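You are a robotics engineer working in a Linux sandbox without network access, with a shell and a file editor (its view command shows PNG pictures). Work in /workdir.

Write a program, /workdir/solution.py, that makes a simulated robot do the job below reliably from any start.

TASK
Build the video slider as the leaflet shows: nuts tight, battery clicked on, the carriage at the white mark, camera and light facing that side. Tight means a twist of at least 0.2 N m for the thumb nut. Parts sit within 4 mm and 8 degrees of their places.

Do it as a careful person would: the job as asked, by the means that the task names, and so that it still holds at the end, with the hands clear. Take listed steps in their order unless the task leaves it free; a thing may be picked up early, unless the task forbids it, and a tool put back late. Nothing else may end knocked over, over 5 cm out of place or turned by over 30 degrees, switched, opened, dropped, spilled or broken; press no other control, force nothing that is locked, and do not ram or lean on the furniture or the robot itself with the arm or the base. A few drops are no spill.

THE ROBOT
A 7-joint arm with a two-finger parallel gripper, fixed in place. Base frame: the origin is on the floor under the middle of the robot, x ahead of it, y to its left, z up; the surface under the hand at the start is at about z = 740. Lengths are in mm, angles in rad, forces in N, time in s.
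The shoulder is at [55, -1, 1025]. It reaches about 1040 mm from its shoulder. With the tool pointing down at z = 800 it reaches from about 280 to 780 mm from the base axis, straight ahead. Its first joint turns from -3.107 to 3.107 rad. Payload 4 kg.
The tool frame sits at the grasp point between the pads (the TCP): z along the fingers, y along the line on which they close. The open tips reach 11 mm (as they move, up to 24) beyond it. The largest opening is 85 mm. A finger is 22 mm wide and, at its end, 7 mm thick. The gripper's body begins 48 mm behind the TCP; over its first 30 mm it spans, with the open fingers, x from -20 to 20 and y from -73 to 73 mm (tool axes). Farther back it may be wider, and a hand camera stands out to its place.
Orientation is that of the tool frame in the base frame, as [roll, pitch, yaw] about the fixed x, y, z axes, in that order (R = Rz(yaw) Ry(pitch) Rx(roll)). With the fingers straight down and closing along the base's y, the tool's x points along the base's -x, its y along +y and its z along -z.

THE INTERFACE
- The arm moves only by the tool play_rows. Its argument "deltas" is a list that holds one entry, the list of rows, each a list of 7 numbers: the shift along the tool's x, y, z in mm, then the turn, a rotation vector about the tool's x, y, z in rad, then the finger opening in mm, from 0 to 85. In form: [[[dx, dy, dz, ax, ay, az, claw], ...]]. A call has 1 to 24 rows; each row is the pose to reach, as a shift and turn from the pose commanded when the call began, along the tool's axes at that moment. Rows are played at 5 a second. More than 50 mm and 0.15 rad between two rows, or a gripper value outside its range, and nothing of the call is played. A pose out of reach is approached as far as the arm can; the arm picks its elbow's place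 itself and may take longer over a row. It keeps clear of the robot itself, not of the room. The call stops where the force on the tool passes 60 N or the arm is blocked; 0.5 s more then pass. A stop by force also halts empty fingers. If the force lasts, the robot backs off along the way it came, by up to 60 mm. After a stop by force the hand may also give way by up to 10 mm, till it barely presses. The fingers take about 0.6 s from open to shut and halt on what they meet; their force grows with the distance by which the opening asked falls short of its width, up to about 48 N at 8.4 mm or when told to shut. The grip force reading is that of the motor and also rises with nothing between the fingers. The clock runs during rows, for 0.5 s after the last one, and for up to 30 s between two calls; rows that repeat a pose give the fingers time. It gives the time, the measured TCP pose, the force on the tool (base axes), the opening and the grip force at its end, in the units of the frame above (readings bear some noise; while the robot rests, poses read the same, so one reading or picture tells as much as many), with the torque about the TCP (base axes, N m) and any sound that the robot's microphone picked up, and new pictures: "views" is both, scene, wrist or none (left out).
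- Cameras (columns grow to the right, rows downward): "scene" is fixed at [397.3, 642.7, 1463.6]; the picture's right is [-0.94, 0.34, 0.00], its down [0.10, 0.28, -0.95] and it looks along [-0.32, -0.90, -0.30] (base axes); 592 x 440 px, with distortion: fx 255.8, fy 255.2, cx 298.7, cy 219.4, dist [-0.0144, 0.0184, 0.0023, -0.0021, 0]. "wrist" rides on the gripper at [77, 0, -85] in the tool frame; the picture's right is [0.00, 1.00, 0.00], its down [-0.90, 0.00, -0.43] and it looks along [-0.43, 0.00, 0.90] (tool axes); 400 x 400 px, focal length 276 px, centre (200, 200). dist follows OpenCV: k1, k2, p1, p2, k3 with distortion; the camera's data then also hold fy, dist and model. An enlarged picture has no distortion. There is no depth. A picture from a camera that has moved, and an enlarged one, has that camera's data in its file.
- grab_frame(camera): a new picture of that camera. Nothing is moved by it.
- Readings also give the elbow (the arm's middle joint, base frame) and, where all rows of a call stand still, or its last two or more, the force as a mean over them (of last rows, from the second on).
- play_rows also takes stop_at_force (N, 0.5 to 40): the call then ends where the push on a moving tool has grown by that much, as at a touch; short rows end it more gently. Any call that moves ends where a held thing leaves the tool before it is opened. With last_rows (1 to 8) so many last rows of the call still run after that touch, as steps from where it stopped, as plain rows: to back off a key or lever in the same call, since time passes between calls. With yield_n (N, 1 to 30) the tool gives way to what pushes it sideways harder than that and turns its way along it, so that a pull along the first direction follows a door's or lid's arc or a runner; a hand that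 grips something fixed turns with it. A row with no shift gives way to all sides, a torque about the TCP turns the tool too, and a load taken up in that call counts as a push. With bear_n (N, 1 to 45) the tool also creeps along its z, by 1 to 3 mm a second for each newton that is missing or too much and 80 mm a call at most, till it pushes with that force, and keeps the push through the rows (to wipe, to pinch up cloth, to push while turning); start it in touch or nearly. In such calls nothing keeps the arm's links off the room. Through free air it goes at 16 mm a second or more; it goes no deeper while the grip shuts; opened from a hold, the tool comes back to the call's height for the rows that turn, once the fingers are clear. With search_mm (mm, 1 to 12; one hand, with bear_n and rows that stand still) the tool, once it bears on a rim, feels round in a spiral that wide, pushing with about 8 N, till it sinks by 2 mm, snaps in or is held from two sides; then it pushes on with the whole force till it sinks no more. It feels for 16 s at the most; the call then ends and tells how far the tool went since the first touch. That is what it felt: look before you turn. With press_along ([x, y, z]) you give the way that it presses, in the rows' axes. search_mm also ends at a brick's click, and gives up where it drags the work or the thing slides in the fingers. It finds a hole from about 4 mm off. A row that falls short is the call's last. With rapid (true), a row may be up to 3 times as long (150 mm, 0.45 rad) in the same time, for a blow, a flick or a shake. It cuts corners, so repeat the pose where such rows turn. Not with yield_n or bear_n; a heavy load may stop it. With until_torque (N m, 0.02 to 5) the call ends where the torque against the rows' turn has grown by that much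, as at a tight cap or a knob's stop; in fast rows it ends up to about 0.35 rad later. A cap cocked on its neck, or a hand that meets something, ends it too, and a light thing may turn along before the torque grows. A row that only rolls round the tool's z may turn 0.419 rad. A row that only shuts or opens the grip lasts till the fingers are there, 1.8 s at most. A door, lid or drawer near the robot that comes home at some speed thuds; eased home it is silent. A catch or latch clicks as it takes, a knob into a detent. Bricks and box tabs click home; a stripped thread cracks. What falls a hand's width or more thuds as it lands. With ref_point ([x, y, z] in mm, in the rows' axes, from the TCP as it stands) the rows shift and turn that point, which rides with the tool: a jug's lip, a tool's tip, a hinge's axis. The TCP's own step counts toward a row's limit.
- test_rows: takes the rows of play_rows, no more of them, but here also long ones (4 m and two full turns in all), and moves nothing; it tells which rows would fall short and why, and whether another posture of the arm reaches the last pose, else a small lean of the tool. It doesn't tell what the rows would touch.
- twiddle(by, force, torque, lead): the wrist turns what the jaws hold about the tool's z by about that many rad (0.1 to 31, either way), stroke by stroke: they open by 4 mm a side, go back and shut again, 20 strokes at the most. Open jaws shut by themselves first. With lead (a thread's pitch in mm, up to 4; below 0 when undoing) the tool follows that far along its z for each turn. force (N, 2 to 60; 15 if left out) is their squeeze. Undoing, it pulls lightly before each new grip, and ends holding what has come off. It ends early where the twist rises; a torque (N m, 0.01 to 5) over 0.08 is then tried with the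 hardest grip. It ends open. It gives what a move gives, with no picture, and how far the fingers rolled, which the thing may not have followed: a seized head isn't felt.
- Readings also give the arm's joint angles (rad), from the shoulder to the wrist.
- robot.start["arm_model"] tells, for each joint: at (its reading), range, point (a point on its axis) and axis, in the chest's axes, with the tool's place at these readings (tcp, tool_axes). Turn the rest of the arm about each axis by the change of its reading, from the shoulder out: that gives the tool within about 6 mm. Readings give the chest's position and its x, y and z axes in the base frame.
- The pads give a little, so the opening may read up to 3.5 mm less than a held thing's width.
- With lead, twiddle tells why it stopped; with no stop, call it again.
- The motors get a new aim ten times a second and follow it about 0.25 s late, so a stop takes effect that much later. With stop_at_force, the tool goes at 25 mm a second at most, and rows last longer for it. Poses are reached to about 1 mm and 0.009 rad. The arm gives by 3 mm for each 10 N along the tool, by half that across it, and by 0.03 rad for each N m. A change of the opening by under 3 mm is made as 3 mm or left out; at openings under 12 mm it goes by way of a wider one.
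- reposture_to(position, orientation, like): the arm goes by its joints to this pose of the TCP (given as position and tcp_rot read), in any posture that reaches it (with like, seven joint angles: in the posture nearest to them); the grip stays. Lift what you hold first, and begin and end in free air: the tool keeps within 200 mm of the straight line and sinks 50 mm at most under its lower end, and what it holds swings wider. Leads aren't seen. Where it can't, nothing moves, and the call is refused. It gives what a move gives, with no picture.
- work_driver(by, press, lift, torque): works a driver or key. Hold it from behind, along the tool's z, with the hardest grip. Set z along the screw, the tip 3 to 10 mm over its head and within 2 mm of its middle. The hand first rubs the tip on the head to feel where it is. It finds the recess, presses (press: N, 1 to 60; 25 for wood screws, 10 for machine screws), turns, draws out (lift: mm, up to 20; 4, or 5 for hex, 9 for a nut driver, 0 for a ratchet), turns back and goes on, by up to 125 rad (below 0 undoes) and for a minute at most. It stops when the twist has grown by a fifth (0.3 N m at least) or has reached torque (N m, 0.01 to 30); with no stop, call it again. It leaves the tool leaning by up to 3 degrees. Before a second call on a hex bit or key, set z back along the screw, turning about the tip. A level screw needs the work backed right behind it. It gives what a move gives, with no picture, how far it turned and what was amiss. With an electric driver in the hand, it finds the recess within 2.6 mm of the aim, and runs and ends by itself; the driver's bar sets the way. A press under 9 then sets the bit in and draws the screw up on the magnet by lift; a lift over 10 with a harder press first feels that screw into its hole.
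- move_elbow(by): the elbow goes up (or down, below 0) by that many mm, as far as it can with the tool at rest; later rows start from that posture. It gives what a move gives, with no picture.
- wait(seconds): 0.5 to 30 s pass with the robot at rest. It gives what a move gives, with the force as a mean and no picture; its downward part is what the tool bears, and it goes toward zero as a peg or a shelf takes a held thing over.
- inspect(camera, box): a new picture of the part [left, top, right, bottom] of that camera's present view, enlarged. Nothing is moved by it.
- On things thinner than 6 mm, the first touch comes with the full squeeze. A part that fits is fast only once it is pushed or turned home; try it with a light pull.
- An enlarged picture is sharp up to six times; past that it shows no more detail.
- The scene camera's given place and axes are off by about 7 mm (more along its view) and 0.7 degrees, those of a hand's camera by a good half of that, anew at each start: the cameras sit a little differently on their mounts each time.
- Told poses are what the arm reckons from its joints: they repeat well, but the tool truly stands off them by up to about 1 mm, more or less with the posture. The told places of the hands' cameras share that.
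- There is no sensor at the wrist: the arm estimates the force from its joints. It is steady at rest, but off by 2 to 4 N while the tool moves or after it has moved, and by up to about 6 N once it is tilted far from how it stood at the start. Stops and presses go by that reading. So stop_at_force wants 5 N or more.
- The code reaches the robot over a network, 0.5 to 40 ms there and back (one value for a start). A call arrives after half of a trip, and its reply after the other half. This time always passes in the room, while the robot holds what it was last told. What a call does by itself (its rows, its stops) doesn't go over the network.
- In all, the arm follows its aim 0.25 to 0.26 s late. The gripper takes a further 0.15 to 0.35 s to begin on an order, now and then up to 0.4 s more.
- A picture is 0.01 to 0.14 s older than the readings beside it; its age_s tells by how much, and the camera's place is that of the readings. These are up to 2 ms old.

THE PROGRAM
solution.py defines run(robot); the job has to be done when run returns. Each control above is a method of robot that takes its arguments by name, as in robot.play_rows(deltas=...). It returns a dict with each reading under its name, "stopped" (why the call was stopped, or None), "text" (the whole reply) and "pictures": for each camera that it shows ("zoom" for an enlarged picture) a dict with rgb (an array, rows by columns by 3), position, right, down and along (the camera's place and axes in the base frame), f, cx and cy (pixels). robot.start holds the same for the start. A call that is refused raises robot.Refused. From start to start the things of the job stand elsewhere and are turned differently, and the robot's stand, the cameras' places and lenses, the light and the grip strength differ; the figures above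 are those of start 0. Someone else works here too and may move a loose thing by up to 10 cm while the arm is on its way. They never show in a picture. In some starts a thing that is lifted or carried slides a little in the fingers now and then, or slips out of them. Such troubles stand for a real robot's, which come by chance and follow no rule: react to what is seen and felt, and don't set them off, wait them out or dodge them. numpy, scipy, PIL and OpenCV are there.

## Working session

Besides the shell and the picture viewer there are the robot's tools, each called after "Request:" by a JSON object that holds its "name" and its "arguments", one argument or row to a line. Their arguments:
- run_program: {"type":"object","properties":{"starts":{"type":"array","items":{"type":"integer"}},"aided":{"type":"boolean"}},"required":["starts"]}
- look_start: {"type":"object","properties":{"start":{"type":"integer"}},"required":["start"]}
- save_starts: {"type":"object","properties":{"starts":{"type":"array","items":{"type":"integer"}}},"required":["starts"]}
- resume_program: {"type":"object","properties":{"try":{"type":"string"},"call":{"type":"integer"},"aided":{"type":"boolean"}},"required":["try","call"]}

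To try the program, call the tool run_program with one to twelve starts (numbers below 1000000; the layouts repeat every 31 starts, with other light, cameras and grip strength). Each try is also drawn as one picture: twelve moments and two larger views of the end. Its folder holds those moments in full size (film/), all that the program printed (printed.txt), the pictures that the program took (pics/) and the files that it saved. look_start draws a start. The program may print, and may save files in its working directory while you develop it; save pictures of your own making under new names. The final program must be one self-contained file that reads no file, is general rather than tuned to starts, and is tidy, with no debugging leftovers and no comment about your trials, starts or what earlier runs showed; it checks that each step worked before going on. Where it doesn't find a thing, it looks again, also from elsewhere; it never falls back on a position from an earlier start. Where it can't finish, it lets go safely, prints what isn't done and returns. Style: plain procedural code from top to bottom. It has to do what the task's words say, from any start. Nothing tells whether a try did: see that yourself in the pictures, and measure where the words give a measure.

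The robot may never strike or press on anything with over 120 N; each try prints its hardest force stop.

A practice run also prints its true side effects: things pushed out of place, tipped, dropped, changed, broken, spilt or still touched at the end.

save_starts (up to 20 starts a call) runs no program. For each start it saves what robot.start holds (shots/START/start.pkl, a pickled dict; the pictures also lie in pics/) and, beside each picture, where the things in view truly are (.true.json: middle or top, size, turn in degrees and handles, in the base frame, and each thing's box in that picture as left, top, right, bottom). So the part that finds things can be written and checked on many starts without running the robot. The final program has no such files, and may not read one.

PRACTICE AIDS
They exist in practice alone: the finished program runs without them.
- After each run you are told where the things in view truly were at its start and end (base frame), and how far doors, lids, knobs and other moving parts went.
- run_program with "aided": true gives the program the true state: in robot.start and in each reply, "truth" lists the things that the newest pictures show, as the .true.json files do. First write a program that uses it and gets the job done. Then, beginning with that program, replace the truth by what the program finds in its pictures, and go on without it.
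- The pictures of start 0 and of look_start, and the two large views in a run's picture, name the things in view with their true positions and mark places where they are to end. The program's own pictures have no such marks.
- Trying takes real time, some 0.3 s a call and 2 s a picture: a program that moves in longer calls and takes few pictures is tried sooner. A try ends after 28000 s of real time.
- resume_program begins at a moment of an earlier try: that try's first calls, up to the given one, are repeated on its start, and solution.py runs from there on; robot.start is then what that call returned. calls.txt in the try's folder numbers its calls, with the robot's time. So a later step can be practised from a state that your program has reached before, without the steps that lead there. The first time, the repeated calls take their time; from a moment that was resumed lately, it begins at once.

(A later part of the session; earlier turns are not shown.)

Request:
{"name": "run_program", "arguments": {
  "starts": [64,65,66,68,69,71,72,75],
  "aided": true
}}

```text
start 64: the program ran to its end; ended at 3054 s after 1269 calls; force stops 0; side effects: none; picture: runs/023_start64/film.png
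truly, at the start (base frame, mm): slider base middle [469.0, -450.0, 770.0], turned -133.0 degrees; rod saddle middle [491.0, -251.0, 750.0], turned 172.0 degrees; slider rod middle [270.0, -264.0, 747.0], turned -135.0 degrees; rod clamp middle [628.0, -145.0, 748.0], turned 39.0 degrees; rod saddle middle [524.0, -109.0, 750.0], turned -40.0 degrees; slider rod middle [344.0, -309.0, 759.0], turned -135.0 degrees; rod clamp middle [719.0, -319.0, 748.0], turned 99.0 degrees; carriage middle [385.0, -379.0, 753.0], turned -127.0 degrees; bubble level middle [437.0, -120.0, 748.0], turned 61.0 degrees; camera riser middle [569.0, -189.0, 756.0], turned 113.0 degrees; mini camera middle [326.0, -654.0, 764.0], turned -114.0 degrees; accessory post middle [185.0, -502.0, 780.0], turned -134.0 degrees; accessory post middle [140.0, -549.0, 780.0], turned -134.0 degrees; memory drive middle [171.0, -646.0, 766.0], turned 160.0 degrees; microphone middle [415.0, -642.0, 770.0], turned 31.0 degrees; windscreen middle [265.0, -712.0, 761.0], turned 44.0 degrees
truly, at the end (base frame, mm): slider base middle [468.0, -449.0, 770.0], turned -133.0 degrees; rod saddle middle [576.0, -333.0, 762.0], turned 47.0 degrees; slider rod middle [455.0, -438.0, 772.0], turned 47.0 degrees; rod clamp middle [361.0, -567.0, 780.0], turned 45.0 degrees; rod saddle middle [361.0, -567.0, 762.0], turned 47.0 degrees; slider rod middle [482.0, -463.0, 772.0], turned -133.0 degrees; rod clamp middle [576.0, -333.0, 780.0], turned -135.0 degrees; carriage middle [471.0, -448.0, 787.0], turned -133.0 degrees; bubble level middle [504.0, -413.0, 803.0], turned -154.0 degrees; camera riser middle [471.0, -449.0, 808.0], turned 47.0 degrees; mini camera middle [467.0, -445.0, 840.0], turned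 -132.0 degrees; accessory post middle [526.0, -389.0, 819.0], turned 137.0 degrees; accessory post middle [417.0, -507.0, 819.0], turned -132.0 degrees; memory drive middle [440.0, -482.0, 810.0], turned -133.0 degrees; microphone middle [526.0, -389.0, 868.0], turned -43.0 degrees; windscreen middle [502.0, -539.0, 756.0], turned -69.0 degrees
Trouble: dropped saddle.
Trouble: dropped nut.
Trouble: dropped drive.
Trouble: dropped camera.
Trouble: dropped microphone.
Trouble: the windscreen is no longer where it was.
Trouble: dropped windscreen.
Trouble: no free way was found.
Trouble: no free way was found.
failed ['windscreen']

start 65: the program ran to its end; ended at 2960 s after 1206 calls; force stops 0; side effects: none; picture: runs/023_start65/film.png
truly, at the start (base frame, mm): slider base middle [450.0, -388.0, 770.0], turned -136.0 degrees; rod saddle middle [485.0, -75.0, 750.0], turned -159.0 degrees; slider rod middle [297.0, -160.0, 747.0], turned -133.0 degrees; rod clamp middle [747.0, -147.0, 748.0], turned 41.0 degrees; rod saddle middle [595.0, -192.0, 750.0], turned 67.0 degrees; slider rod middle [347.0, -244.0, 759.0], turned -132.0 degrees; rod clamp middle [621.0, -110.0, 748.0], turned -133.0 degrees; carriage middle [402.0, -296.0, 753.0], turned -135.0 degrees; bubble level middle [516.0, -152.0, 748.0], turned -52.0 degrees; camera riser middle [550.0, 32.0, 756.0], turned 143.0 degrees; mini camera middle [251.0, -571.0, 764.0], turned -149.0 degrees; accessory post middle [144.0, -459.0, 780.0], turned -146.0 degrees; accessory post middle [90.0, -495.0, 780.0], turned -146.0 degrees; memory drive middle [410.0, -563.0, 766.0], turned -162.0 degrees; microphone middle [205.0, -628.0, 770.0], turned -114.0 degrees; windscreen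 middle [392.0, -634.0, 761.0], turned -174.0 degrees
truly, at the end (base frame, mm): slider base middle [450.0, -388.0, 770.0], turned -136.0 degrees; rod saddle middle [336.0, -500.0, 762.0], turned -136.0 degrees; slider rod middle [463.0, -402.0, 772.0], turned -136.0 degrees; rod clamp middle [565.0, -278.0, 780.0], turned 42.0 degrees; rod saddle middle [564.0, -278.0, 762.0], turned -136.0 degrees; slider rod middle [438.0, -376.0, 772.0], turned 44.0 degrees; rod clamp middle [337.0, -499.0, 780.0], turned 42.0 degrees; carriage middle [449.0, -391.0, 787.0], turned -136.0 degrees; bubble level middle [483.0, -358.0, 803.0], turned 9.0 degrees; camera riser middle [449.0, -391.0, 808.0], turned -136.0 degrees; mini camera middle [444.0, -387.0, 840.0], turned -136.0 degrees; accessory post middle [507.0, -335.0, 819.0], turned -46.0 degrees; accessory post middle [391.0, -447.0, 819.0], turned -136.0 degrees; memory drive middle [416.0, -423.0, 810.0], turned -136.0 degrees; microphone middle [507.0, -335.0, 868.0], turned -136.0 degrees; windscreen middle [507.0, -335.0, 889.0], turned -102.0 degrees
Trouble: dropped clamp.
Trouble: dropped riser.
Trouble: a move was stopped (stopped in row 7: the held thing left the tool; the commanded pose is now the measured one).
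Trouble: dropped camera.
Trouble: dropped light.
Trouble: the fingers met something at the light.
Trouble: dropped microphone.
Trouble: dropped filter.
Trouble: a move was stopped (stopped in row 24: the held thing left the tool; the commanded pose is now the measured one).
Trouble: the filter cannot be gripped.
Trouble: the filter cannot be gripped.
failed ['filter']

start 66: the program ran to its end; ended at 2471 s after 954 calls; force stops 0; side effects: none; picture: runs/023_start66/film.png
truly, at the start (base frame, mm): slider base middle [544.0, -493.0, 770.0], turned -132.0 degrees; rod saddle middle [557.0, -319.0, 750.0], turned -121.0 degrees; slider rod middle [381.0, -237.0, 747.0], turned -136.0 degrees; rod clamp middle [591.0, -244.0, 748.0], turned 39.0 degrees; rod saddle middle [562.0, -133.0, 750.0], turned -44.0 degrees; slider rod middle [382.0, -343.0, 759.0], turned -136.0 degrees; rod clamp middle [689.0, -314.0, 748.0], turned -141.0 degrees; carriage middle [448.0, -416.0, 753.0], turned -148.0 degrees; bubble level middle [607.0, -188.0, 748.0], turned -161.0 degrees; camera riser middle [691.0, -190.0, 756.0], turned -50.0 degrees; mini camera middle [325.0, -684.0, 764.0], turned -142.0 degrees; accessory post middle [181.0, -574.0, 780.0], turned -140.0 degrees; accessory post middle [131.0, -616.0, 780.0], turned -140.0 degrees; memory drive middle [188.0, -716.0, 766.0], turned -58.0 degrees; microphone middle [386.0, -705.0, 770.0], turned 132.0 degrees; windscreen middle [353.0, -784.0, 761.0], turned -167.0 degrees
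truly, at the end (base frame, mm): slider base middle [538.0, -485.0, 770.0], turned -135.0 degrees; rod saddle middle [426.0, -599.0, 762.0], turned 45.0 degrees; slider rod middle [526.0, -473.0, 772.0], turned 45.0 degrees; rod clamp middle [651.0, -372.0, 780.0], turned -136.0 degrees; rod saddle middle [650.0, -373.0, 762.0], turned 45.0 degrees; slider rod middle [551.0, -499.0, 772.0], turned -135.0 degrees; rod clamp middle [427.0, -599.0, 780.0], turned 43.0 degrees; carriage middle [496.0, -453.0, 759.0], turned -135.0 degrees; bubble level middle [607.0, -188.0, 748.0], turned -161.0 degrees; camera riser middle [691.0, -190.0, 756.0], turned -50.0 degrees; mini camera middle [325.0, -684.0, 764.0], turned -142.0 degrees; accessory post middle [181.0, -574.0, 780.0], turned -140.0 degrees; accessory post middle [131.0, -616.0, 780.0], turned -140.0 degrees; memory drive middle [188.0, -716.0, 766.0], turned -58.0 degrees; microphone middle [386.0, -705.0, 770.0], turned 132.0 degrees; windscreen middle [353.0, -784.0, 761.0], turned -167.0 degrees
Trouble: dropped carriage.
Trouble: the fingers missed the carriage.
Trouble: the carriage cannot be gripped.
Trouble: the carriage cannot be gripped.
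failed ['carriage']

start 68: the program ran to its end; ended at 2750 s after 1195 calls; force stops 0; side effects: none; picture: runs/023_start68/film.png
truly, at the start (base frame, mm): slider base middle [378.0, -488.0, 770.0], turned -134.0 degrees; rod saddle middle [488.0, -220.0, 750.0], turned -89.0 degrees; slider rod middle [270.0, -249.0, 759.0], turned -134.0 degrees; rod clamp middle [431.0, -285.0, 748.0], turned 93.0 degrees; rod saddle middle [465.0, -88.0, 750.0], turned -66.0 degrees; slider rod middle [297.0, -330.0, 747.0], turned -135.0 degrees; rod clamp middle [586.0, -308.0, 748.0], turned 150.0 degrees; carriage middle [306.0, -411.0, 753.0], turned -131.0 degrees; camera riser middle [414.0, -48.0, 756.0], turned 131.0 degrees; mini camera middle [167.0, -655.0, 764.0], turned -160.0 degrees; accessory post middle [107.0, -473.0, 780.0], turned -137.0 degrees; accessory post middle [59.0, -517.0, 780.0], turned -137.0 degrees; memory drive middle [11.0, -620.0, 766.0], turned -119.0 degrees; microphone middle [309.0, -716.0, 770.0], turned 0.0 degrees; windscreen middle [-5.0, -734.0, 761.0], turned 62.0 degrees; cube light middle [64.0, -669.0, 762.0], turned -156.0 degrees
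truly, at the end (base frame, mm): slider base middle [378.0, -488.0, 770.0], turned -134.0 degrees; rod saddle middle [269.0, -604.0, 762.0], turned -134.0 degrees; slider rod middle [391.0, -502.0, 772.0], turned 46.0 degrees; rod clamp middle [488.0, -374.0, 780.0], turned 45.0 degrees; rod saddle middle [488.0, -375.0, 762.0], turned -134.0 degrees; slider rod middle [366.0, -476.0, 772.0], turned -134.0 degrees; rod clamp middle [269.0, -604.0, 780.0], turned 45.0 degrees; carriage middle [377.0, -491.0, 787.0], turned -134.0 degrees; bubble level middle [411.0, -457.0, 803.0], turned -126.0 degrees; camera riser middle [377.0, -491.0, 808.0], turned 46.0 degrees; mini camera middle [373.0, -487.0, 840.0], turned -134.0 degrees; accessory post middle [433.0, -433.0, 819.0], turned 136.0 degrees; memory drive middle [345.0, -524.0, 810.0], turned 46.0 degrees; microphone middle [433.0, -433.0, 868.0], turned 46.0 degrees; windscreen middle [433.0, -433.0, 889.0], turned 70.0 degrees; cube light middle [319.0, -545.0, 860.0], turned -133.0 degrees
Trouble: dropped saddle.
Trouble: dropped carriage.
Trouble: dropped drive.
Trouble: dropped post.
Trouble: dropped filter.
Trouble: the filter cannot be gripped.
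Trouble: the filter cannot be gripped.
Trouble: the filter cannot be gripped.
Trouble: dropped windscreen.
failed ['filter']

start 69: the program ran to its end; ended at 3003 s after 1494 calls; force stops 0; side effects: slider filter on the floor; picture: runs/023_start69/film.png
truly, at the start (base frame, mm): slider base middle [509.0, -474.0, 770.0], turned -135.0 degrees; rod saddle middle [525.0, -131.0, 750.0], turned -150.0 degrees; slider rod middle [338.0, -299.0, 759.0], turned -133.0 degrees; rod clamp middle [608.0, -186.0, 748.0], turned -144.0 degrees; rod saddle middle [618.0, -115.0, 750.0], turned -155.0 degrees; slider rod middle [373.0, -332.0, 759.0], turned -133.0 degrees; rod clamp middle [583.0, -238.0, 748.0], turned 51.0 degrees; carriage middle [490.0, -338.0, 753.0], turned -129.0 degrees; bubble level middle [709.0, -213.0, 748.0], turned -70.0 degrees; camera riser middle [768.0, -423.0, 756.0], turned -149.0 degrees; mini camera middle [323.0, -643.0, 764.0], turned -116.0 degrees; accessory post middle [206.0, -546.0, 780.0], turned -135.0 degrees; accessory post middle [160.0, -592.0, 780.0], turned -135.0 degrees; memory drive middle [216.0, -747.0, 766.0], turned 155.0 degrees; microphone middle [369.0, -838.0, 770.0], turned -1.0 degrees; windscreen middle [312.0, -508.0, 761.0], turned 174.0 degrees
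truly, at the end (base frame, mm): slider base middle [509.0, -474.0, 770.0], turned -135.0 degrees; rod saddle middle [397.0, -586.0, 762.0], turned 45.0 degrees; slider rod middle [522.0, -487.0, 772.0], turned -135.0 degrees; rod clamp middle [398.0, -586.0, 780.0], turned 43.0 degrees; rod saddle middle [621.0, -362.0, 762.0], turned -135.0 degrees; slider rod middle [496.0, -462.0, 772.0], turned -135.0 degrees; rod clamp middle [622.0, -361.0, 780.0], turned 44.0 degrees; carriage middle [509.0, -475.0, 787.0], turned -135.0 degrees; bubble level middle [543.0, -441.0, 803.0], turned -62.0 degrees; mini camera middle [505.0, -471.0, 840.0], turned -135.0 degrees; accessory post middle [565.0, -419.0, 819.0], turned 45.0 degrees; accessory post middle [452.0, -532.0, 819.0], turned 45.0 degrees; memory drive middle [476.0, -508.0, 810.0], turned 45.0 degrees; microphone middle [566.0, -419.0, 868.0], turned 46.0 degrees; windscreen middle [565.0, -419.0, 889.0], turned -129.0 degrees; cube light middle [450.0, -529.0, 860.0], turned -135.0 degrees
Trouble: dropped rod.
Trouble: dropped level.
Trouble: dropped drive.
Trouble: dropped light.
Trouble: dropped battery.
Trouble: dropped filter.
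Trouble: the filter cannot be found.
Trouble: the filter cannot be found.
Trouble: the filter cannot be found.
failed ['filter']

start 71: the program ran to its end; ended at 1996 s after 818 calls; force stops 0; side effects: none; picture: runs/023_start71/film.png
truly, at the start (base frame, mm): slider base middle [519.0, -416.0, 770.0], turned -137.0 degrees; rod saddle middle [515.0, -223.0, 750.0], turned 161.0 degrees; slider rod middle [346.0, -240.0, 759.0], turned -135.0 degrees; rod clamp middle [578.0, -175.0, 748.0], turned -4.0 degrees; rod saddle middle [624.0, -102.0, 750.0], turned 49.0 degrees; slider rod middle [380.0, -274.0, 759.0], turned -135.0 degrees; rod clamp middle [541.0, -63.0, 748.0], turned -42.0 degrees; carriage middle [392.0, -380.0, 753.0], turned -138.0 degrees; bubble level middle [606.0, -455.0, 748.0], turned 130.0 degrees; camera riser middle [866.0, -352.0, 756.0], turned 91.0 degrees; mini camera middle [344.0, -603.0, 764.0], turned -125.0 degrees; accessory post middle [241.0, -442.0, 780.0], turned -121.0 degrees; accessory post middle [207.0, -498.0, 780.0], turned -121.0 degrees; memory drive middle [226.0, -305.0, 766.0], turned -115.0 degrees; microphone middle [306.0, -690.0, 770.0], turned -151.0 degrees; windscreen middle [209.0, -730.0, 761.0], turned 162.0 degrees
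truly, at the end (base frame, mm): slider base middle [519.0, -416.0, 770.0], turned -137.0 degrees; rod saddle middle [403.0, -526.0, 762.0], turned 44.0 degrees; slider rod middle [438.0, -337.0, 773.0], turned -136.0 degrees; rod clamp middle [568.0, -150.0, 748.0], turned -26.0 degrees; rod saddle middle [634.0, -307.0, 762.0], turned -137.0 degrees; slider rod middle [379.0, -273.0, 759.0], turned -135.0 degrees; rod clamp middle [541.0, -63.0, 748.0], turned -42.0 degrees; carriage middle [392.0, -380.0, 753.0], turned -138.0 degrees; bubble level middle [606.0, -455.0, 748.0], turned 130.0 degrees; camera riser middle [866.0, -352.0, 756.0], turned 91.0 degrees; mini camera middle [344.0, -603.0, 764.0], turned -125.0 degrees; accessory post middle [241.0, -442.0, 780.0], turned -121.0 degrees; accessory post middle [207.0, -498.0, 780.0], turned -121.0 degrees; memory drive middle [226.0, -305.0, 766.0], turned -115.0 degrees; microphone middle [306.0, -690.0, 770.0], turned -151.0 degrees; windscreen middle [209.0, -730.0, 761.0], turned 162.0 degrees
Trouble: dropped rod.
Trouble: the rod cannot be gripped.
Trouble: the rod cannot be gripped.
Trouble: the clamp is no longer where it was.
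failed ['back rod']

start 72: the program ran to its end; ended at 2590 s after 1099 calls; force stops 0; side effects: none; picture: runs/023_start72/film.png
truly, at the start (base frame, mm): slider base middle [452.0, -449.0, 770.0], turned -134.0 degrees; rod saddle middle [595.0, -217.0, 750.0], turned 9.0 degrees; slider rod middle [316.0, -269.0, 759.0], turned -137.0 degrees; rod clamp middle [660.0, -173.0, 748.0], turned -177.0 degrees; rod saddle middle [544.0, -41.0, 750.0], turned 173.0 degrees; slider rod middle [349.0, -305.0, 759.0], turned -137.0 degrees; rod clamp middle [510.0, -259.0, 748.0], turned 4.0 degrees; carriage middle [402.0, -366.0, 753.0], turned -135.0 degrees; bubble level middle [710.0, -341.0, 748.0], turned -10.0 degrees; camera riser middle [486.0, -89.0, 756.0], turned 58.0 degrees; mini camera middle [319.0, -635.0, 764.0], turned -57.0 degrees; accessory post middle [191.0, -516.0, 780.0], turned -132.0 degrees; accessory post middle [147.0, -564.0, 780.0], turned -132.0 degrees; memory drive middle [404.0, -707.0, 766.0], turned 1.0 degrees; microphone middle [324.0, -468.0, 770.0], turned -141.0 degrees; windscreen middle [264.0, -696.0, 761.0], turned 39.0 degrees
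truly, at the end (base frame, mm): slider base middle [452.0, -449.0, 770.0], turned -134.0 degrees; rod saddle middle [563.0, -335.0, 762.0], turned 46.0 degrees; slider rod middle [465.0, -461.0, 772.0], turned 46.0 degrees; rod clamp middle [563.0, -335.0, 780.0], turned -136.0 degrees; rod saddle middle [341.0, -563.0, 762.0], turned -134.0 degrees; slider rod middle [440.0, -436.0, 772.0], turned -134.0 degrees; rod clamp middle [342.0, -563.0, 780.0], turned -136.0 degrees; carriage middle [406.0, -388.0, 769.0], turned -134.0 degrees; bubble level middle [710.0, -341.0, 748.0], turned -10.0 degrees; camera riser middle [486.0, -89.0, 756.0], turned 58.0 degrees; mini camera middle [319.0, -635.0, 764.0], turned -57.0 degrees; accessory post middle [191.0, -516.0, 780.0], turned -132.0 degrees; accessory post middle [147.0, -564.0, 780.0], turned -132.0 degrees; memory drive middle [404.0, -707.0, 766.0], turned 1.0 degrees; microphone middle [255.0, -447.0, 770.0], turned -66.0 degrees; windscreen middle [264.0, -696.0, 761.0], turned 39.0 degrees
Trouble: dropped nut.
Trouble: dropped carriage.
Trouble: the carriage cannot be gripped.
Trouble: the carriage cannot be gripped.
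Trouble: the carriage cannot be gripped.
failed ['carriage']

start 75: the program ran to its end; ended at 2830 s after 1385 calls; force stops 0; side effects: slider filter on the floor; picture: runs/023_start75/film.png
truly, at the start (base frame, mm): slider base middle [466.0, -432.0, 770.0], turned 49.0 degrees; rod saddle middle [503.0, -174.0, 750.0], turned 81.0 degrees; slider rod middle [270.0, -223.0, 759.0], turned -138.0 degrees; rod clamp middle [586.0, -216.0, 748.0], turned -58.0 degrees; rod saddle middle [494.0, -53.0, 750.0], turned 126.0 degrees; slider rod middle [302.0, -259.0, 759.0], turned -138.0 degrees; rod clamp middle [580.0, -148.0, 748.0], turned -33.0 degrees; carriage middle [334.0, -368.0, 753.0], turned -148.0 degrees; bubble level middle [721.0, -354.0, 748.0], turned 129.0 degrees; camera riser middle [847.0, -328.0, 756.0], turned 142.0 degrees; mini camera middle [242.0, -647.0, 764.0], turned 45.0 degrees; accessory post middle [152.0, -463.0, 780.0], turned -135.0 degrees; accessory post middle [106.0, -509.0, 780.0], turned -135.0 degrees; memory drive middle [102.0, -350.0, 766.0], turned 14.0 degrees; microphone middle [276.0, -590.0, 770.0], turned -76.0 degrees; windscreen middle [54.0, -570.0, 761.0], turned 122.0 degrees
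truly, at the end (base frame, mm): slider base middle [466.0, -432.0, 770.0], turned 49.0 degrees; rod saddle middle [361.0, -552.0, 762.0], turned 49.0 degrees; slider rod middle [479.0, -444.0, 772.0], turned -131.0 degrees; rod clamp middle [571.0, -312.0, 780.0], turned -133.0 degrees; rod saddle middle [571.0, -312.0, 762.0], turned 49.0 degrees; slider rod middle [453.0, -420.0, 772.0], turned 49.0 degrees; rod clamp middle [361.0, -551.0, 780.0], turned 46.0 degrees; carriage middle [467.0, -430.0, 787.0], turned 49.0 degrees; bubble level middle [436.0, -467.0, 803.0], turned -103.0 degrees; camera riser middle [468.0, -431.0, 808.0], turned -131.0 degrees; mini camera middle [473.0, -434.0, 840.0], turned 49.0 degrees; accessory post middle [415.0, -491.0, 819.0], turned 139.0 degrees; accessory post middle [520.0, -370.0, 819.0], turned -40.0 degrees; memory drive middle [498.0, -396.0, 810.0], turned 49.0 degrees; microphone middle [415.0, -491.0, 868.0], turned 49.0 degrees; windscreen middle [416.0, -491.0, 889.0], turned 166.0 degrees
Trouble: dropped saddle.
Trouble: the nut is no longer where it was.
Trouble: dropped carriage.
Trouble: a move was stopped (stopped in row 5: the held thing left the tool; the commanded pose is now the measured one).
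Trouble: a move was stopped (stopped in row 15: the held thing left the tool; the commanded pose is now the measured one).
Trouble: dropped battery.
Trouble: dropped filter.
Trouble: the filter cannot be found.
Trouble: the filter cannot be found.
Trouble: the filter cannot be found.
Trouble: dropped windscreen.
failed ['filter']
```

```bash
cd /workdir && ls && ls runs | tail -20 && wc -l src/*.py && cat src/70_job.py
```

```text
dev
pics
runs
shots
solution.py
src
start0
tmp
020_start41
020_start44
020_start48
021_start34
022_start16
022_start17
022_start36
022_start39
022_start42
022_start45
022_start49
022_start50
023_start64
023_start65
023_start66
023_start68
023_start69
023_start71
023_start72
023_start75
   30 src/00_head.py
  189 src/10_geometry.py
  157 src/20_parts.py
  175 src/30_arm.py
  350 src/40_vision.py
  120 src/45_spot.py
  354 src/50_look.py
  416 src/60_handle.py
  258 src/70_job.py
 2049 total


# ---------------------------------------------------------------- finishing touches

TIGHT = 0.2
THREAD = 6.5  # how far a nut runs down its stud
CARRIAGE_ENDS = [grip(15, Y, 58.8, (8, 4, 0), x=86 * s) for s in SIDES]


def far_stud(base):
    """By how much the farther stud is too far off for the upright tool, and its place."""
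    studs = [apply(base.T, np.array([s * STUD_X, 0, 47])) for s in SIDES]
    return max(((posture(tool_pose(p + 30 * Z, (0, 0, 0), 0)).stretch - FULL_STRETCH + 19, p) for p in studs), key=first)


def draw_in(base):
    """Slides the far end of the base a little nearer, by its stud, if the nut could not be turned there."""
    if far_stud(base)[0] < 0:
        return
    locate(base)
    excess, stud = far_stud(base)
    out = bearing(azimuth(stud))
    pinch = tool_pose(stud, (0.15 + excess / 250) * np.cross(out, Z), 0) @ pose(-tip_of(6) * Z)
    set_claw(24)
    travel(moved(pinch, 25 * Z))
    if not glide(pinch, stop_at_force=9)['stopped']:
        set_claw(0)
        glide(moved(pinch, -max(excess + 5, 0) * out), 20, stop_at_force=25)
        set_claw(24)
    glide(moved(state.aim, 25 * Z))
    locate(base)


def twist_after(angle):
    """Turns the tool clockwise, and reads the twist against it."""
    return play([state.aim @ pose(turn=angle * Z)] * 3)['torque'][2]


def reach_round(nut):
    """Puts the open fingers round a nut on its stud, with room for the wrist to turn."""
    set_claw(40)
    travel(tool_pose(nut.T[:3, 3] + (4.5 + tip_of(26)) * Z, (0, 0, 0), 1.5))


def tighten(nut):
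    """Runs a nut down its stud, then turns it on in small steps until the twist is well over what is asked."""
    for _ in range(3):
        reach_round(nut)
        set_claw(22)
        glide(moved(state.aim, -1.2 * Z))
        for _ in range(5):
            reply = note(state.robot.twiddle(by=16, lead=1.0, torque=0.35))
            state.aim, state.claw = state.tool, state.opening
            log('twiddle', reply['fingers rolled'], reply['stopped'], state.tool[:3, 3] - nut.T[:3, 3])
            if reply['stopped']:
                break
        if not in_seat(nut, moved(nut.seat, -THREAD * Z)):
            continue
        reach_round(nut)
        free = np.mean([twist_after(0.1) for _ in range(4)])
        set_claw(0)
        twists = [0.0]
        while len(twists) < 6 or len(twists) < 14 and np.mean(twists[-2:]) < 1.9 * TIGHT:
            twists.append(twist_after(0.12) - free)
        log('twists', free, twists)
        set_claw(40)
        glide(moved(state.aim, 25 * Z), 50, 0)
        if np.sort(twists)[-2] > 1.3 * TIGHT:
            return
    raise Trouble('the nut does not get tight')


def click_on(battery):
    """Presses on the battery with the shut finger tips, harder and harder until it clicks.

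    Its two faces look the same, so one that has tumbled and will not click is taken to be upside down.
    """
    if state.clicked:
        return
    top = apply(battery.T, battery.body.high[2] * Z)
    lean = np.cross(bearing(azimuth(top)), Z)
    poses = [(tilt, tool_pose(top, tilt * lean, yaw_of(battery.T) - azimuth(top) + half) @ pose(-tip_of(0) * Z))
             for tilt in (0, 0.1, 0.2, 0.3) for half in (0, np.pi)]
    touch = min(((strain(moved(T, 15 * Z)) + 8 * tilt, T) for tilt, T in poses), key=first)[1]
    set_claw(0)
    travel(moved(touch, 15 * Z))
    for depth in np.arange(2, 42, 2.5):
        force = glide(moved(touch, -depth * Z), 20)['wrist_force']
        log('press', depth, force, state.tool[2, 3] - touch[2, 3])
        if state.clicked or norm(force) > 50:
            break
    glide(moved(touch, 15 * Z), 30)
    if not state.clicked:
        if battery.fell:
            battery.alike, battery.T = spins(2), righted(battery.kind, battery.T) @ battery.kind.alike[-1]
        battery.host = None
        raise Trouble('the battery does not click')


def centre(carriage):
    """Slides the carriage back to the white mark, by one of its ends, if the work on it has shifted it."""
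    locate(carriage.host)
    for tries_left in (2, 1, 0):
        locate(carriage)
        offset = (inv(carriage.host.T) @ carriage.T)[0, 3]
        log('centre', offset)
        way = plan_grip(carriage, grips=CARRIAGE_ENDS) if abs(offset) > 1.8 and tries_left else None
        if not way:
            break
        grasp(carriage, way)
        glide(moved(state.aim, -offset * bearing(yaw_of(carriage.T))), 8, 3, stop_at_force=20)
        ungrasp(way)
    if abs(offset) > 3.5:
        raise Trouble('the carriage is off the white mark')


# ---------------------------------------------------------------- the job

def step(name, host, place, entry, finish=None):
    """A part, what it goes onto, its seat there, how far over the seat they first meet, and what makes it fast."""
    return SimpleNamespace(name=name, host=host, seat=pose(place), entry=entry, finish=finish)


STEPS = {
    'right saddle': step('saddle', 'base', (STUD_X, 0, 12.3), 48.2),
    'left saddle': step('saddle', 'base', (-STUD_X, 0, 12.3), 48.2),
    'back rod': step('rod', 'base', (0, ROD_Y, 32.6), 13),
    'front rod': step('rod', 'base', (0, -ROD_Y, 32.6), 13),
    'right clamp': step('clamp', 'base', (STUD_X, 0, 33.8), 26.7),
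    'left clamp': step('clamp', 'base', (-STUD_X, 0, 33.8), 26.7),
    'right nut': step('nut', 'base', (STUD_X, 0, 49.2 + THREAD), 4.8, tighten),
    'left nut': step('nut', 'base', (-STUD_X, 0, 49.2 + THREAD), 4.8, tighten),
    'carriage': step('carriage', 'base', (0, 0, 34.3), 6),
    'level': step('level', 'carriage', (-48, 0, 21.2), 4.2),
    'riser': step('riser', 'carriage', (0, 0, 17.9), 7.5),
    'drive': step('drive', 'carriage', (46, 0, 10), 15.4),
    'left post': step('post', 'carriage', (-80, 0, 9.9), 15.5),
    'right post': step('post', 'carriage', (80, 0, 9.9), 15.5),
    'camera': step('camera', 'riser', (0, 0, 24.4), 7.6),
    'light': step('light', 'right post', (0, 0, 54.1), 15.9),
    'microphone': step('microphone', 'left post', (0, 0, 54.3), 15.7),
    'battery': step('battery', 'camera', (0, 0, 44.5), 3, click_on),
    'filter': step('filter', 'light', (0, -15.2, 4), 39.8),
    'windscreen': step('windscreen', 'microphone', (0, 0, 29.6), 30.2),
}


def in_seat(part, seat):
    """Looks from two sides, and in doubt from two more, whether a part sits in that seat of its host."""
    host, pictures = part.host, []
    for turn in (0, 1.2):
        pictures += close_views(part, host.T @ seat, turn=turn)
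        H = fit_around(host.body, host.T, pictures, (1, 1, 0.1, 1e-4, 1e-4, 1e-4), blockers_of(host))
        if quality(host.body, H, pictures, blockers_of(host)) > SURE:
            shift(host, H)
        elif turn:
            locate(host)
        wanted, others = host.T @ seat, blockers_of(part)
        T = fit_around(part.body, wanted, pictures, (3, 3, 3, 0.02, 0.02, 0.05), others, 1.5)
        found, error = quality(part.body, T, pictures, others), inv(wanted) @ T
        log_fit('seated', part, found, T, pictures, others, error[:3, 3], (turn_of(error) * 1000).round())
        if found > 0.5 and norm(apply(error, part.body.middle) - part.body.middle) < 2.6 and norm(turn_of(error)) < 0.1:
            part.T = fit(part.body, wanted, pictures, (2, 2, 0.2, 0.001, 0.001, 0.03), others)
            return True
    return False


def build_in(part, job):
    host = state.built[job.host]
    if part.host is None:
        if part.name == 'saddle':
            draw_in(host)
        if part.name == 'carriage':
            locate(host)
        make_way(part, host.T @ job.seat)
        target = fetch(part, [host.T @ job.seat @ S for S in part.alike], job.entry + 10)
        state.clicked = False
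        set_in(host, job.seat, inv(host.T @ job.seat) @ target, job.entry)
        part.host, part.seat = host, job.seat
        if not in_seat(part, job.seat):
            part.host, part.fell = None, True
            raise Trouble(f'the {part.name} does not sit in its place')
    if job.finish:
        job.finish(part)


def put_back(part):
    """Lowers the held part to where it came from or, if the hand cannot get there, onto what is under it."""
    try:
        glide(within_reach(moved(state.aim, 20 * Z)), 40, 0)
        travel(within_reach(over(part.T, part.depth + 20)))
        look_at_hold()
        if lower(part.T, max(part.depth - 3, 8)):
            return
    except (Trouble, state.robot.Refused):
        check_grip()
    glide(moved(state.aim, (BENCH - lowest(part.body, state.tool @ state.hold)) * Z), 25, stop_at_force=8)


def free_hand():
    """After trouble: puts down what the hand still holds, or notes where it fell."""
    part = state.held
    if not part:
        return
    play([state.aim] * 3)
    if gripping():
        put_back(part)
        let_go()
    else:
        part.T, part.fell, state.held = state.tool @ state.hold, True, None
        part.T = moved(part.T, (BENCH - lowest(part.body, part.T)) * Z)


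def insist(action, *arguments, tries=8):
    """Tries an action until it works; tells whether it did."""
    for _ in range(tries):
        try:
            free_hand()
            action(*arguments)
            return True
        except (Trouble, state.robot.Refused) as trouble:
            print(f'Trouble: {trouble}.')
            log('TROUBLE', trouble)
    return False


def begin(robot):
    start = robot.start
    chest = np.array(start['chest position']), np.array(start['chest axes'])
    vars(state).update(robot=robot, lens=start['pictures']['wrist'], mount=NOMINAL_MOUNT, camera_gaps=[],
                       cast=np.ones(3, np.float32), things=[], built={}, held=None, hold=None, claw=85.0, clicked=False,
                       shoulder=chest[0] + np.array([*start['arm_model']['point'][0][:2], 0]) @ chest[1])
    note(start)
    state.aim = state.home = state.tool
    log_begin()


def build():
    """Goes through the steps of the leaflet. Gives what is left undone."""
    if not insist(survey, tries=2):
        return list(STEPS)
    state.built['base'] = named('base')[0]
    for number, (title, job) in enumerate(STEPS.items()):
        log_mark(title)
        part = min((t for t in named(job.name) if t.host is None), key=lambda t: t.T is None)
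        if not insist(build_in, part, job):
            return list(STEPS)[number:]
        state.built[title] = part
    log_mark('centre')
    return [] if insist(centre, state.built['carriage'], tries=2) else ['carriage at the white mark']


def run(robot):
    begin(robot)
    undone = build()
    log_mark('end')
    insist(travel, state.home)
    print('Not done: ' + ', '.join(undone) + '.' if undone else 'The slider is built.')
```

```bash
cd /workdir && cat dev/lg.sh; for s in 64 65 68 69 75; do echo == $s; grep -h -n -E "centre|slid" runs/023*$s*/log.txt | cut -c1-220; done
```

```text
#!/bin/bash
# lg.sh RUN START FROM TO [grep]
awk -v a=$3 -v b=$4 '{n=substr($1,2)+0} n>=a && n<=b' /workdir/runs/$(printf %03d $1)_start$2/log.txt | grep -E "${5:-.}" | cut -d' ' -f1,3- | cut -c1-${W:-190}
== 64
561:#1201 2899s ===== centre real 3815 cpu 583
570:#1224 2943s slid (-5.40 1.40 -0.20)
573:#1241 2990s centre -3.47
577:#1253 3015s centre -2.28
581:#1267 3044s centre -2.90
== 65
469:#1146 2802s ===== centre real 3921 cpu 740
473:#1157 2831s slid (1.30 2.10 1.90)
476:#1177 2884s centre 5.96
480:#1190 2919s centre 2.66
484:#1203 2947s centre 3.36
== 68
510:#1133 2582s ===== centre real 3108 cpu 261
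514:#1144 2610s slid (-0.10 4.00 2.40)
517:#1164 2665s centre 4.54
521:#1178 2702s centre 4.27
525:#1192 2735s centre 2.37
== 69
433:#1435 2859s ===== centre real 3527 cpu 390
437:#1446 2884s slid (1.00 2.10 2.00)
440:#1466 2934s centre 4.95
444:#1479 2963s centre 2.86
448:#1492 2992s centre 2.11
== 75
460:#1333 2701s ===== centre real 3426 cpu 402
464:#1344 2734s slid (-4.10 -2.00 -0.10)
467:#1359 2768s centre 5.09
471:#1371 2795s centre 3.41
475:#1384 2824s centre 2.36
```

```bash
cd /workdir && cat dev/e4.py; for s in 65 68; do echo == $s; awk '/===== centre/{p=1} p' runs/023_start$s/log.txt | cut -c1-220; done
```

```text
def experiment(robot):
    """Lets parts fall on the way, to practise the recovery."""
    global play, set_in
    begin(robot)
    rng = np.random.default_rng(int(abs(sum(robot.start['position'])) * 10) + SALT)
    chosen = set(rng.choice(list(STEPS), COUNT, replace=False, p=np.array([WEIGHT.get(j.name, 1.0) for j in STEPS.values()]) / sum(WEIGHT.get(j.name, 1.0) for j in STEPS.values())))
    real_play, real_set_in = play, set_in
    DEV.drop = DEV.armed = False

    def play(path, **options):
        if not DEV.armed or len(path) < 12 or not state.held:
            return real_play(path, **options)
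        DEV.armed = False
        d = np.array([norm((T - path[0])[:2, 3]) for T in path])
        k = int(np.argmax(d > max(5, rng.uniform(0, 1) * min(170, 0.7 * d[-1]))))
        real_play(path[:k])
        state.claw = min(85.0, state.held.grip.width + 14.0)
        real_play([path[k]] * 4)
        log('DROPPED', state.held.name, (state.tool @ state.hold)[:3, 3].round())
        set_claw(0)
        raise Trouble('dropped ' + state.held.name)

    def set_in(*a):
        DEV.armed, DEV.drop = DEV.drop, False
        return real_set_in(*a)

    if not state.things: insist(survey, tries=2)
    state.built['base'] = named('base')[0]
    failed = []
    for title, job in STEPS.items():
        if title in state.built or job.host not in state.built: continue
        log_mark(title)
        DEV.drop = title in chosen
        part = min((t for t in named(job.name) if t.host is None), key=lambda t: (t.T is None, t.fell))
        if insist(build_in, part, job, tries=4): state.built[title] = part
        else:
            failed.append(title)
            if job.name in ('saddle', 'rod'): break
    log_mark('centre')
    def offcentre(c):
        locate(c); way = plan_grip(c, grips=CARRIAGE_ENDS); grasp(c, way)
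        glide(moved(state.aim, rng.choice([-5, 5]) * bearing(yaw_of(c.T))), 8, 3, stop_at_force=20); log('slid', DEV.last['wrist_force']); ungrasp(way)
    if 'carriage' in state.built: insist(offcentre, state.built['carriage'], tries=1)
    if 'carriage' in state.built: insist(centre, state.built['carriage'], tries=2)
    log_mark('end')
    insist(travel, state.home)
    print('failed', failed)
SALT, COUNT, WEIGHT = 1, 6, {'rod': 0.4, 'saddle': 0.5, 'clamp': 0.6, 'nut': 0.6, 'post': 0.6, 'filter': 2}
== 65
#1146 2802s ===== centre real 3921 cpu 740
#1150 2812s fit180 examine carriage q 0.77 [450.9 -389.6 771.9] 2 [0.8 0.27 -2.38]
#1154 2825s fit181 refit carriage q 0.59 [452 -390.7 772] 0.36 [-0.06 1.53 0.11] [1.91 -0.78 -2.27]
#1156 2829s grip carriage opening 59.20 width 58.80
#1157 2831s slid (1.30 2.10 1.90)
#1168 2861s fit182 examine base q 0.81 [450.2 -389.2 739.2] 4 [0 -0.97 -0.6]
#1177 2884s fit183 examine carriage q 0.74 [446.6 -394 773.4] 4 [0.61 0.08 -0.86]
#1177 2884s centre 5.96
#1181 2900s fit184 refit carriage q 0.90 [447.2 -394.4 773.7] 0.38 [-0.14 0.75 0.27] [1.23 -0.38 -0.58]
#1183 2904s grip carriage opening 58.80 width 58.80
#1190 2919s fit185 examine carriage q 0.76 [448.7 -391.4 772.6] 2 [-0.38 -0.44 -1.72]
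#1190 2919s centre 2.66
#1194 2930s fit186 refit carriage q 0.69 [449.8 -392.5 772.8] 0.36 [-0.08 1.56 0.21] [0.75 -1.51 -1.5]
#1196 2934s grip carriage opening 59.20 width 58.80
#1203 2947s fit187 examine carriage q 0.76 [448.3 -392 772.9] 2 [-1 -1.07 -1.4]
#1203 2947s centre 3.36
#1203 2947s ===== end real 4089 cpu 764
== 68
#1133 2582s ===== centre real 3108 cpu 261
#1137 2592s fit193 examine carriage q 0.82 [378.4 -491.6 774] 2 [0.12 -1.55 -0.29]
#1141 2603s fit194 refit carriage q 0.77 [379 -491.5 773.9] 0.46 [-0.5 0.36 -0.08] [0.74 -1.42 -0.36]
#1143 2608s grip carriage opening 59.20 width 58.80
#1144 2610s slid (-0.10 4.00 2.40)
#1156 2645s fit195 examine base q 0.89 [377.6 -489.8 739.8] 4 [-0.56 -1.66 0.09]
#1164 2665s fit196 examine carriage q 0.74 [375.3 -493.9 774.4] 4 [0.16 -0.75 0.09]
#1164 2665s centre 4.54
#1168 2681s fit197 refit carriage q 0.86 [376 -493.9 774.4] 0.47 [-0.44 0.53 -0] [0.85 -0.81 0.09]
#1170 2686s grip carriage opening 59.20 width 58.80
#1178 2702s fit198 examine carriage q 0.77 [375.5 -493.8 774.3] 2 [0.36 -0.73 -0.01]
#1178 2702s centre 4.27
#1182 2714s fit199 refit carriage q 0.84 [376.2 -493.8 774.1] 0.47 [-0.48 0.5 -0.19] [1.08 -0.72 -0.2]
#1184 2719s grip carriage opening 59.20 width 58.80
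#1192 2735s fit200 examine carriage q 0.78 [376.8 -492.4 775.7] 2 [-0.22 -1.17 1.39]
#1192 2735s centre 2.37
#1192 2735s ===== end real 3281 cpu 288
```

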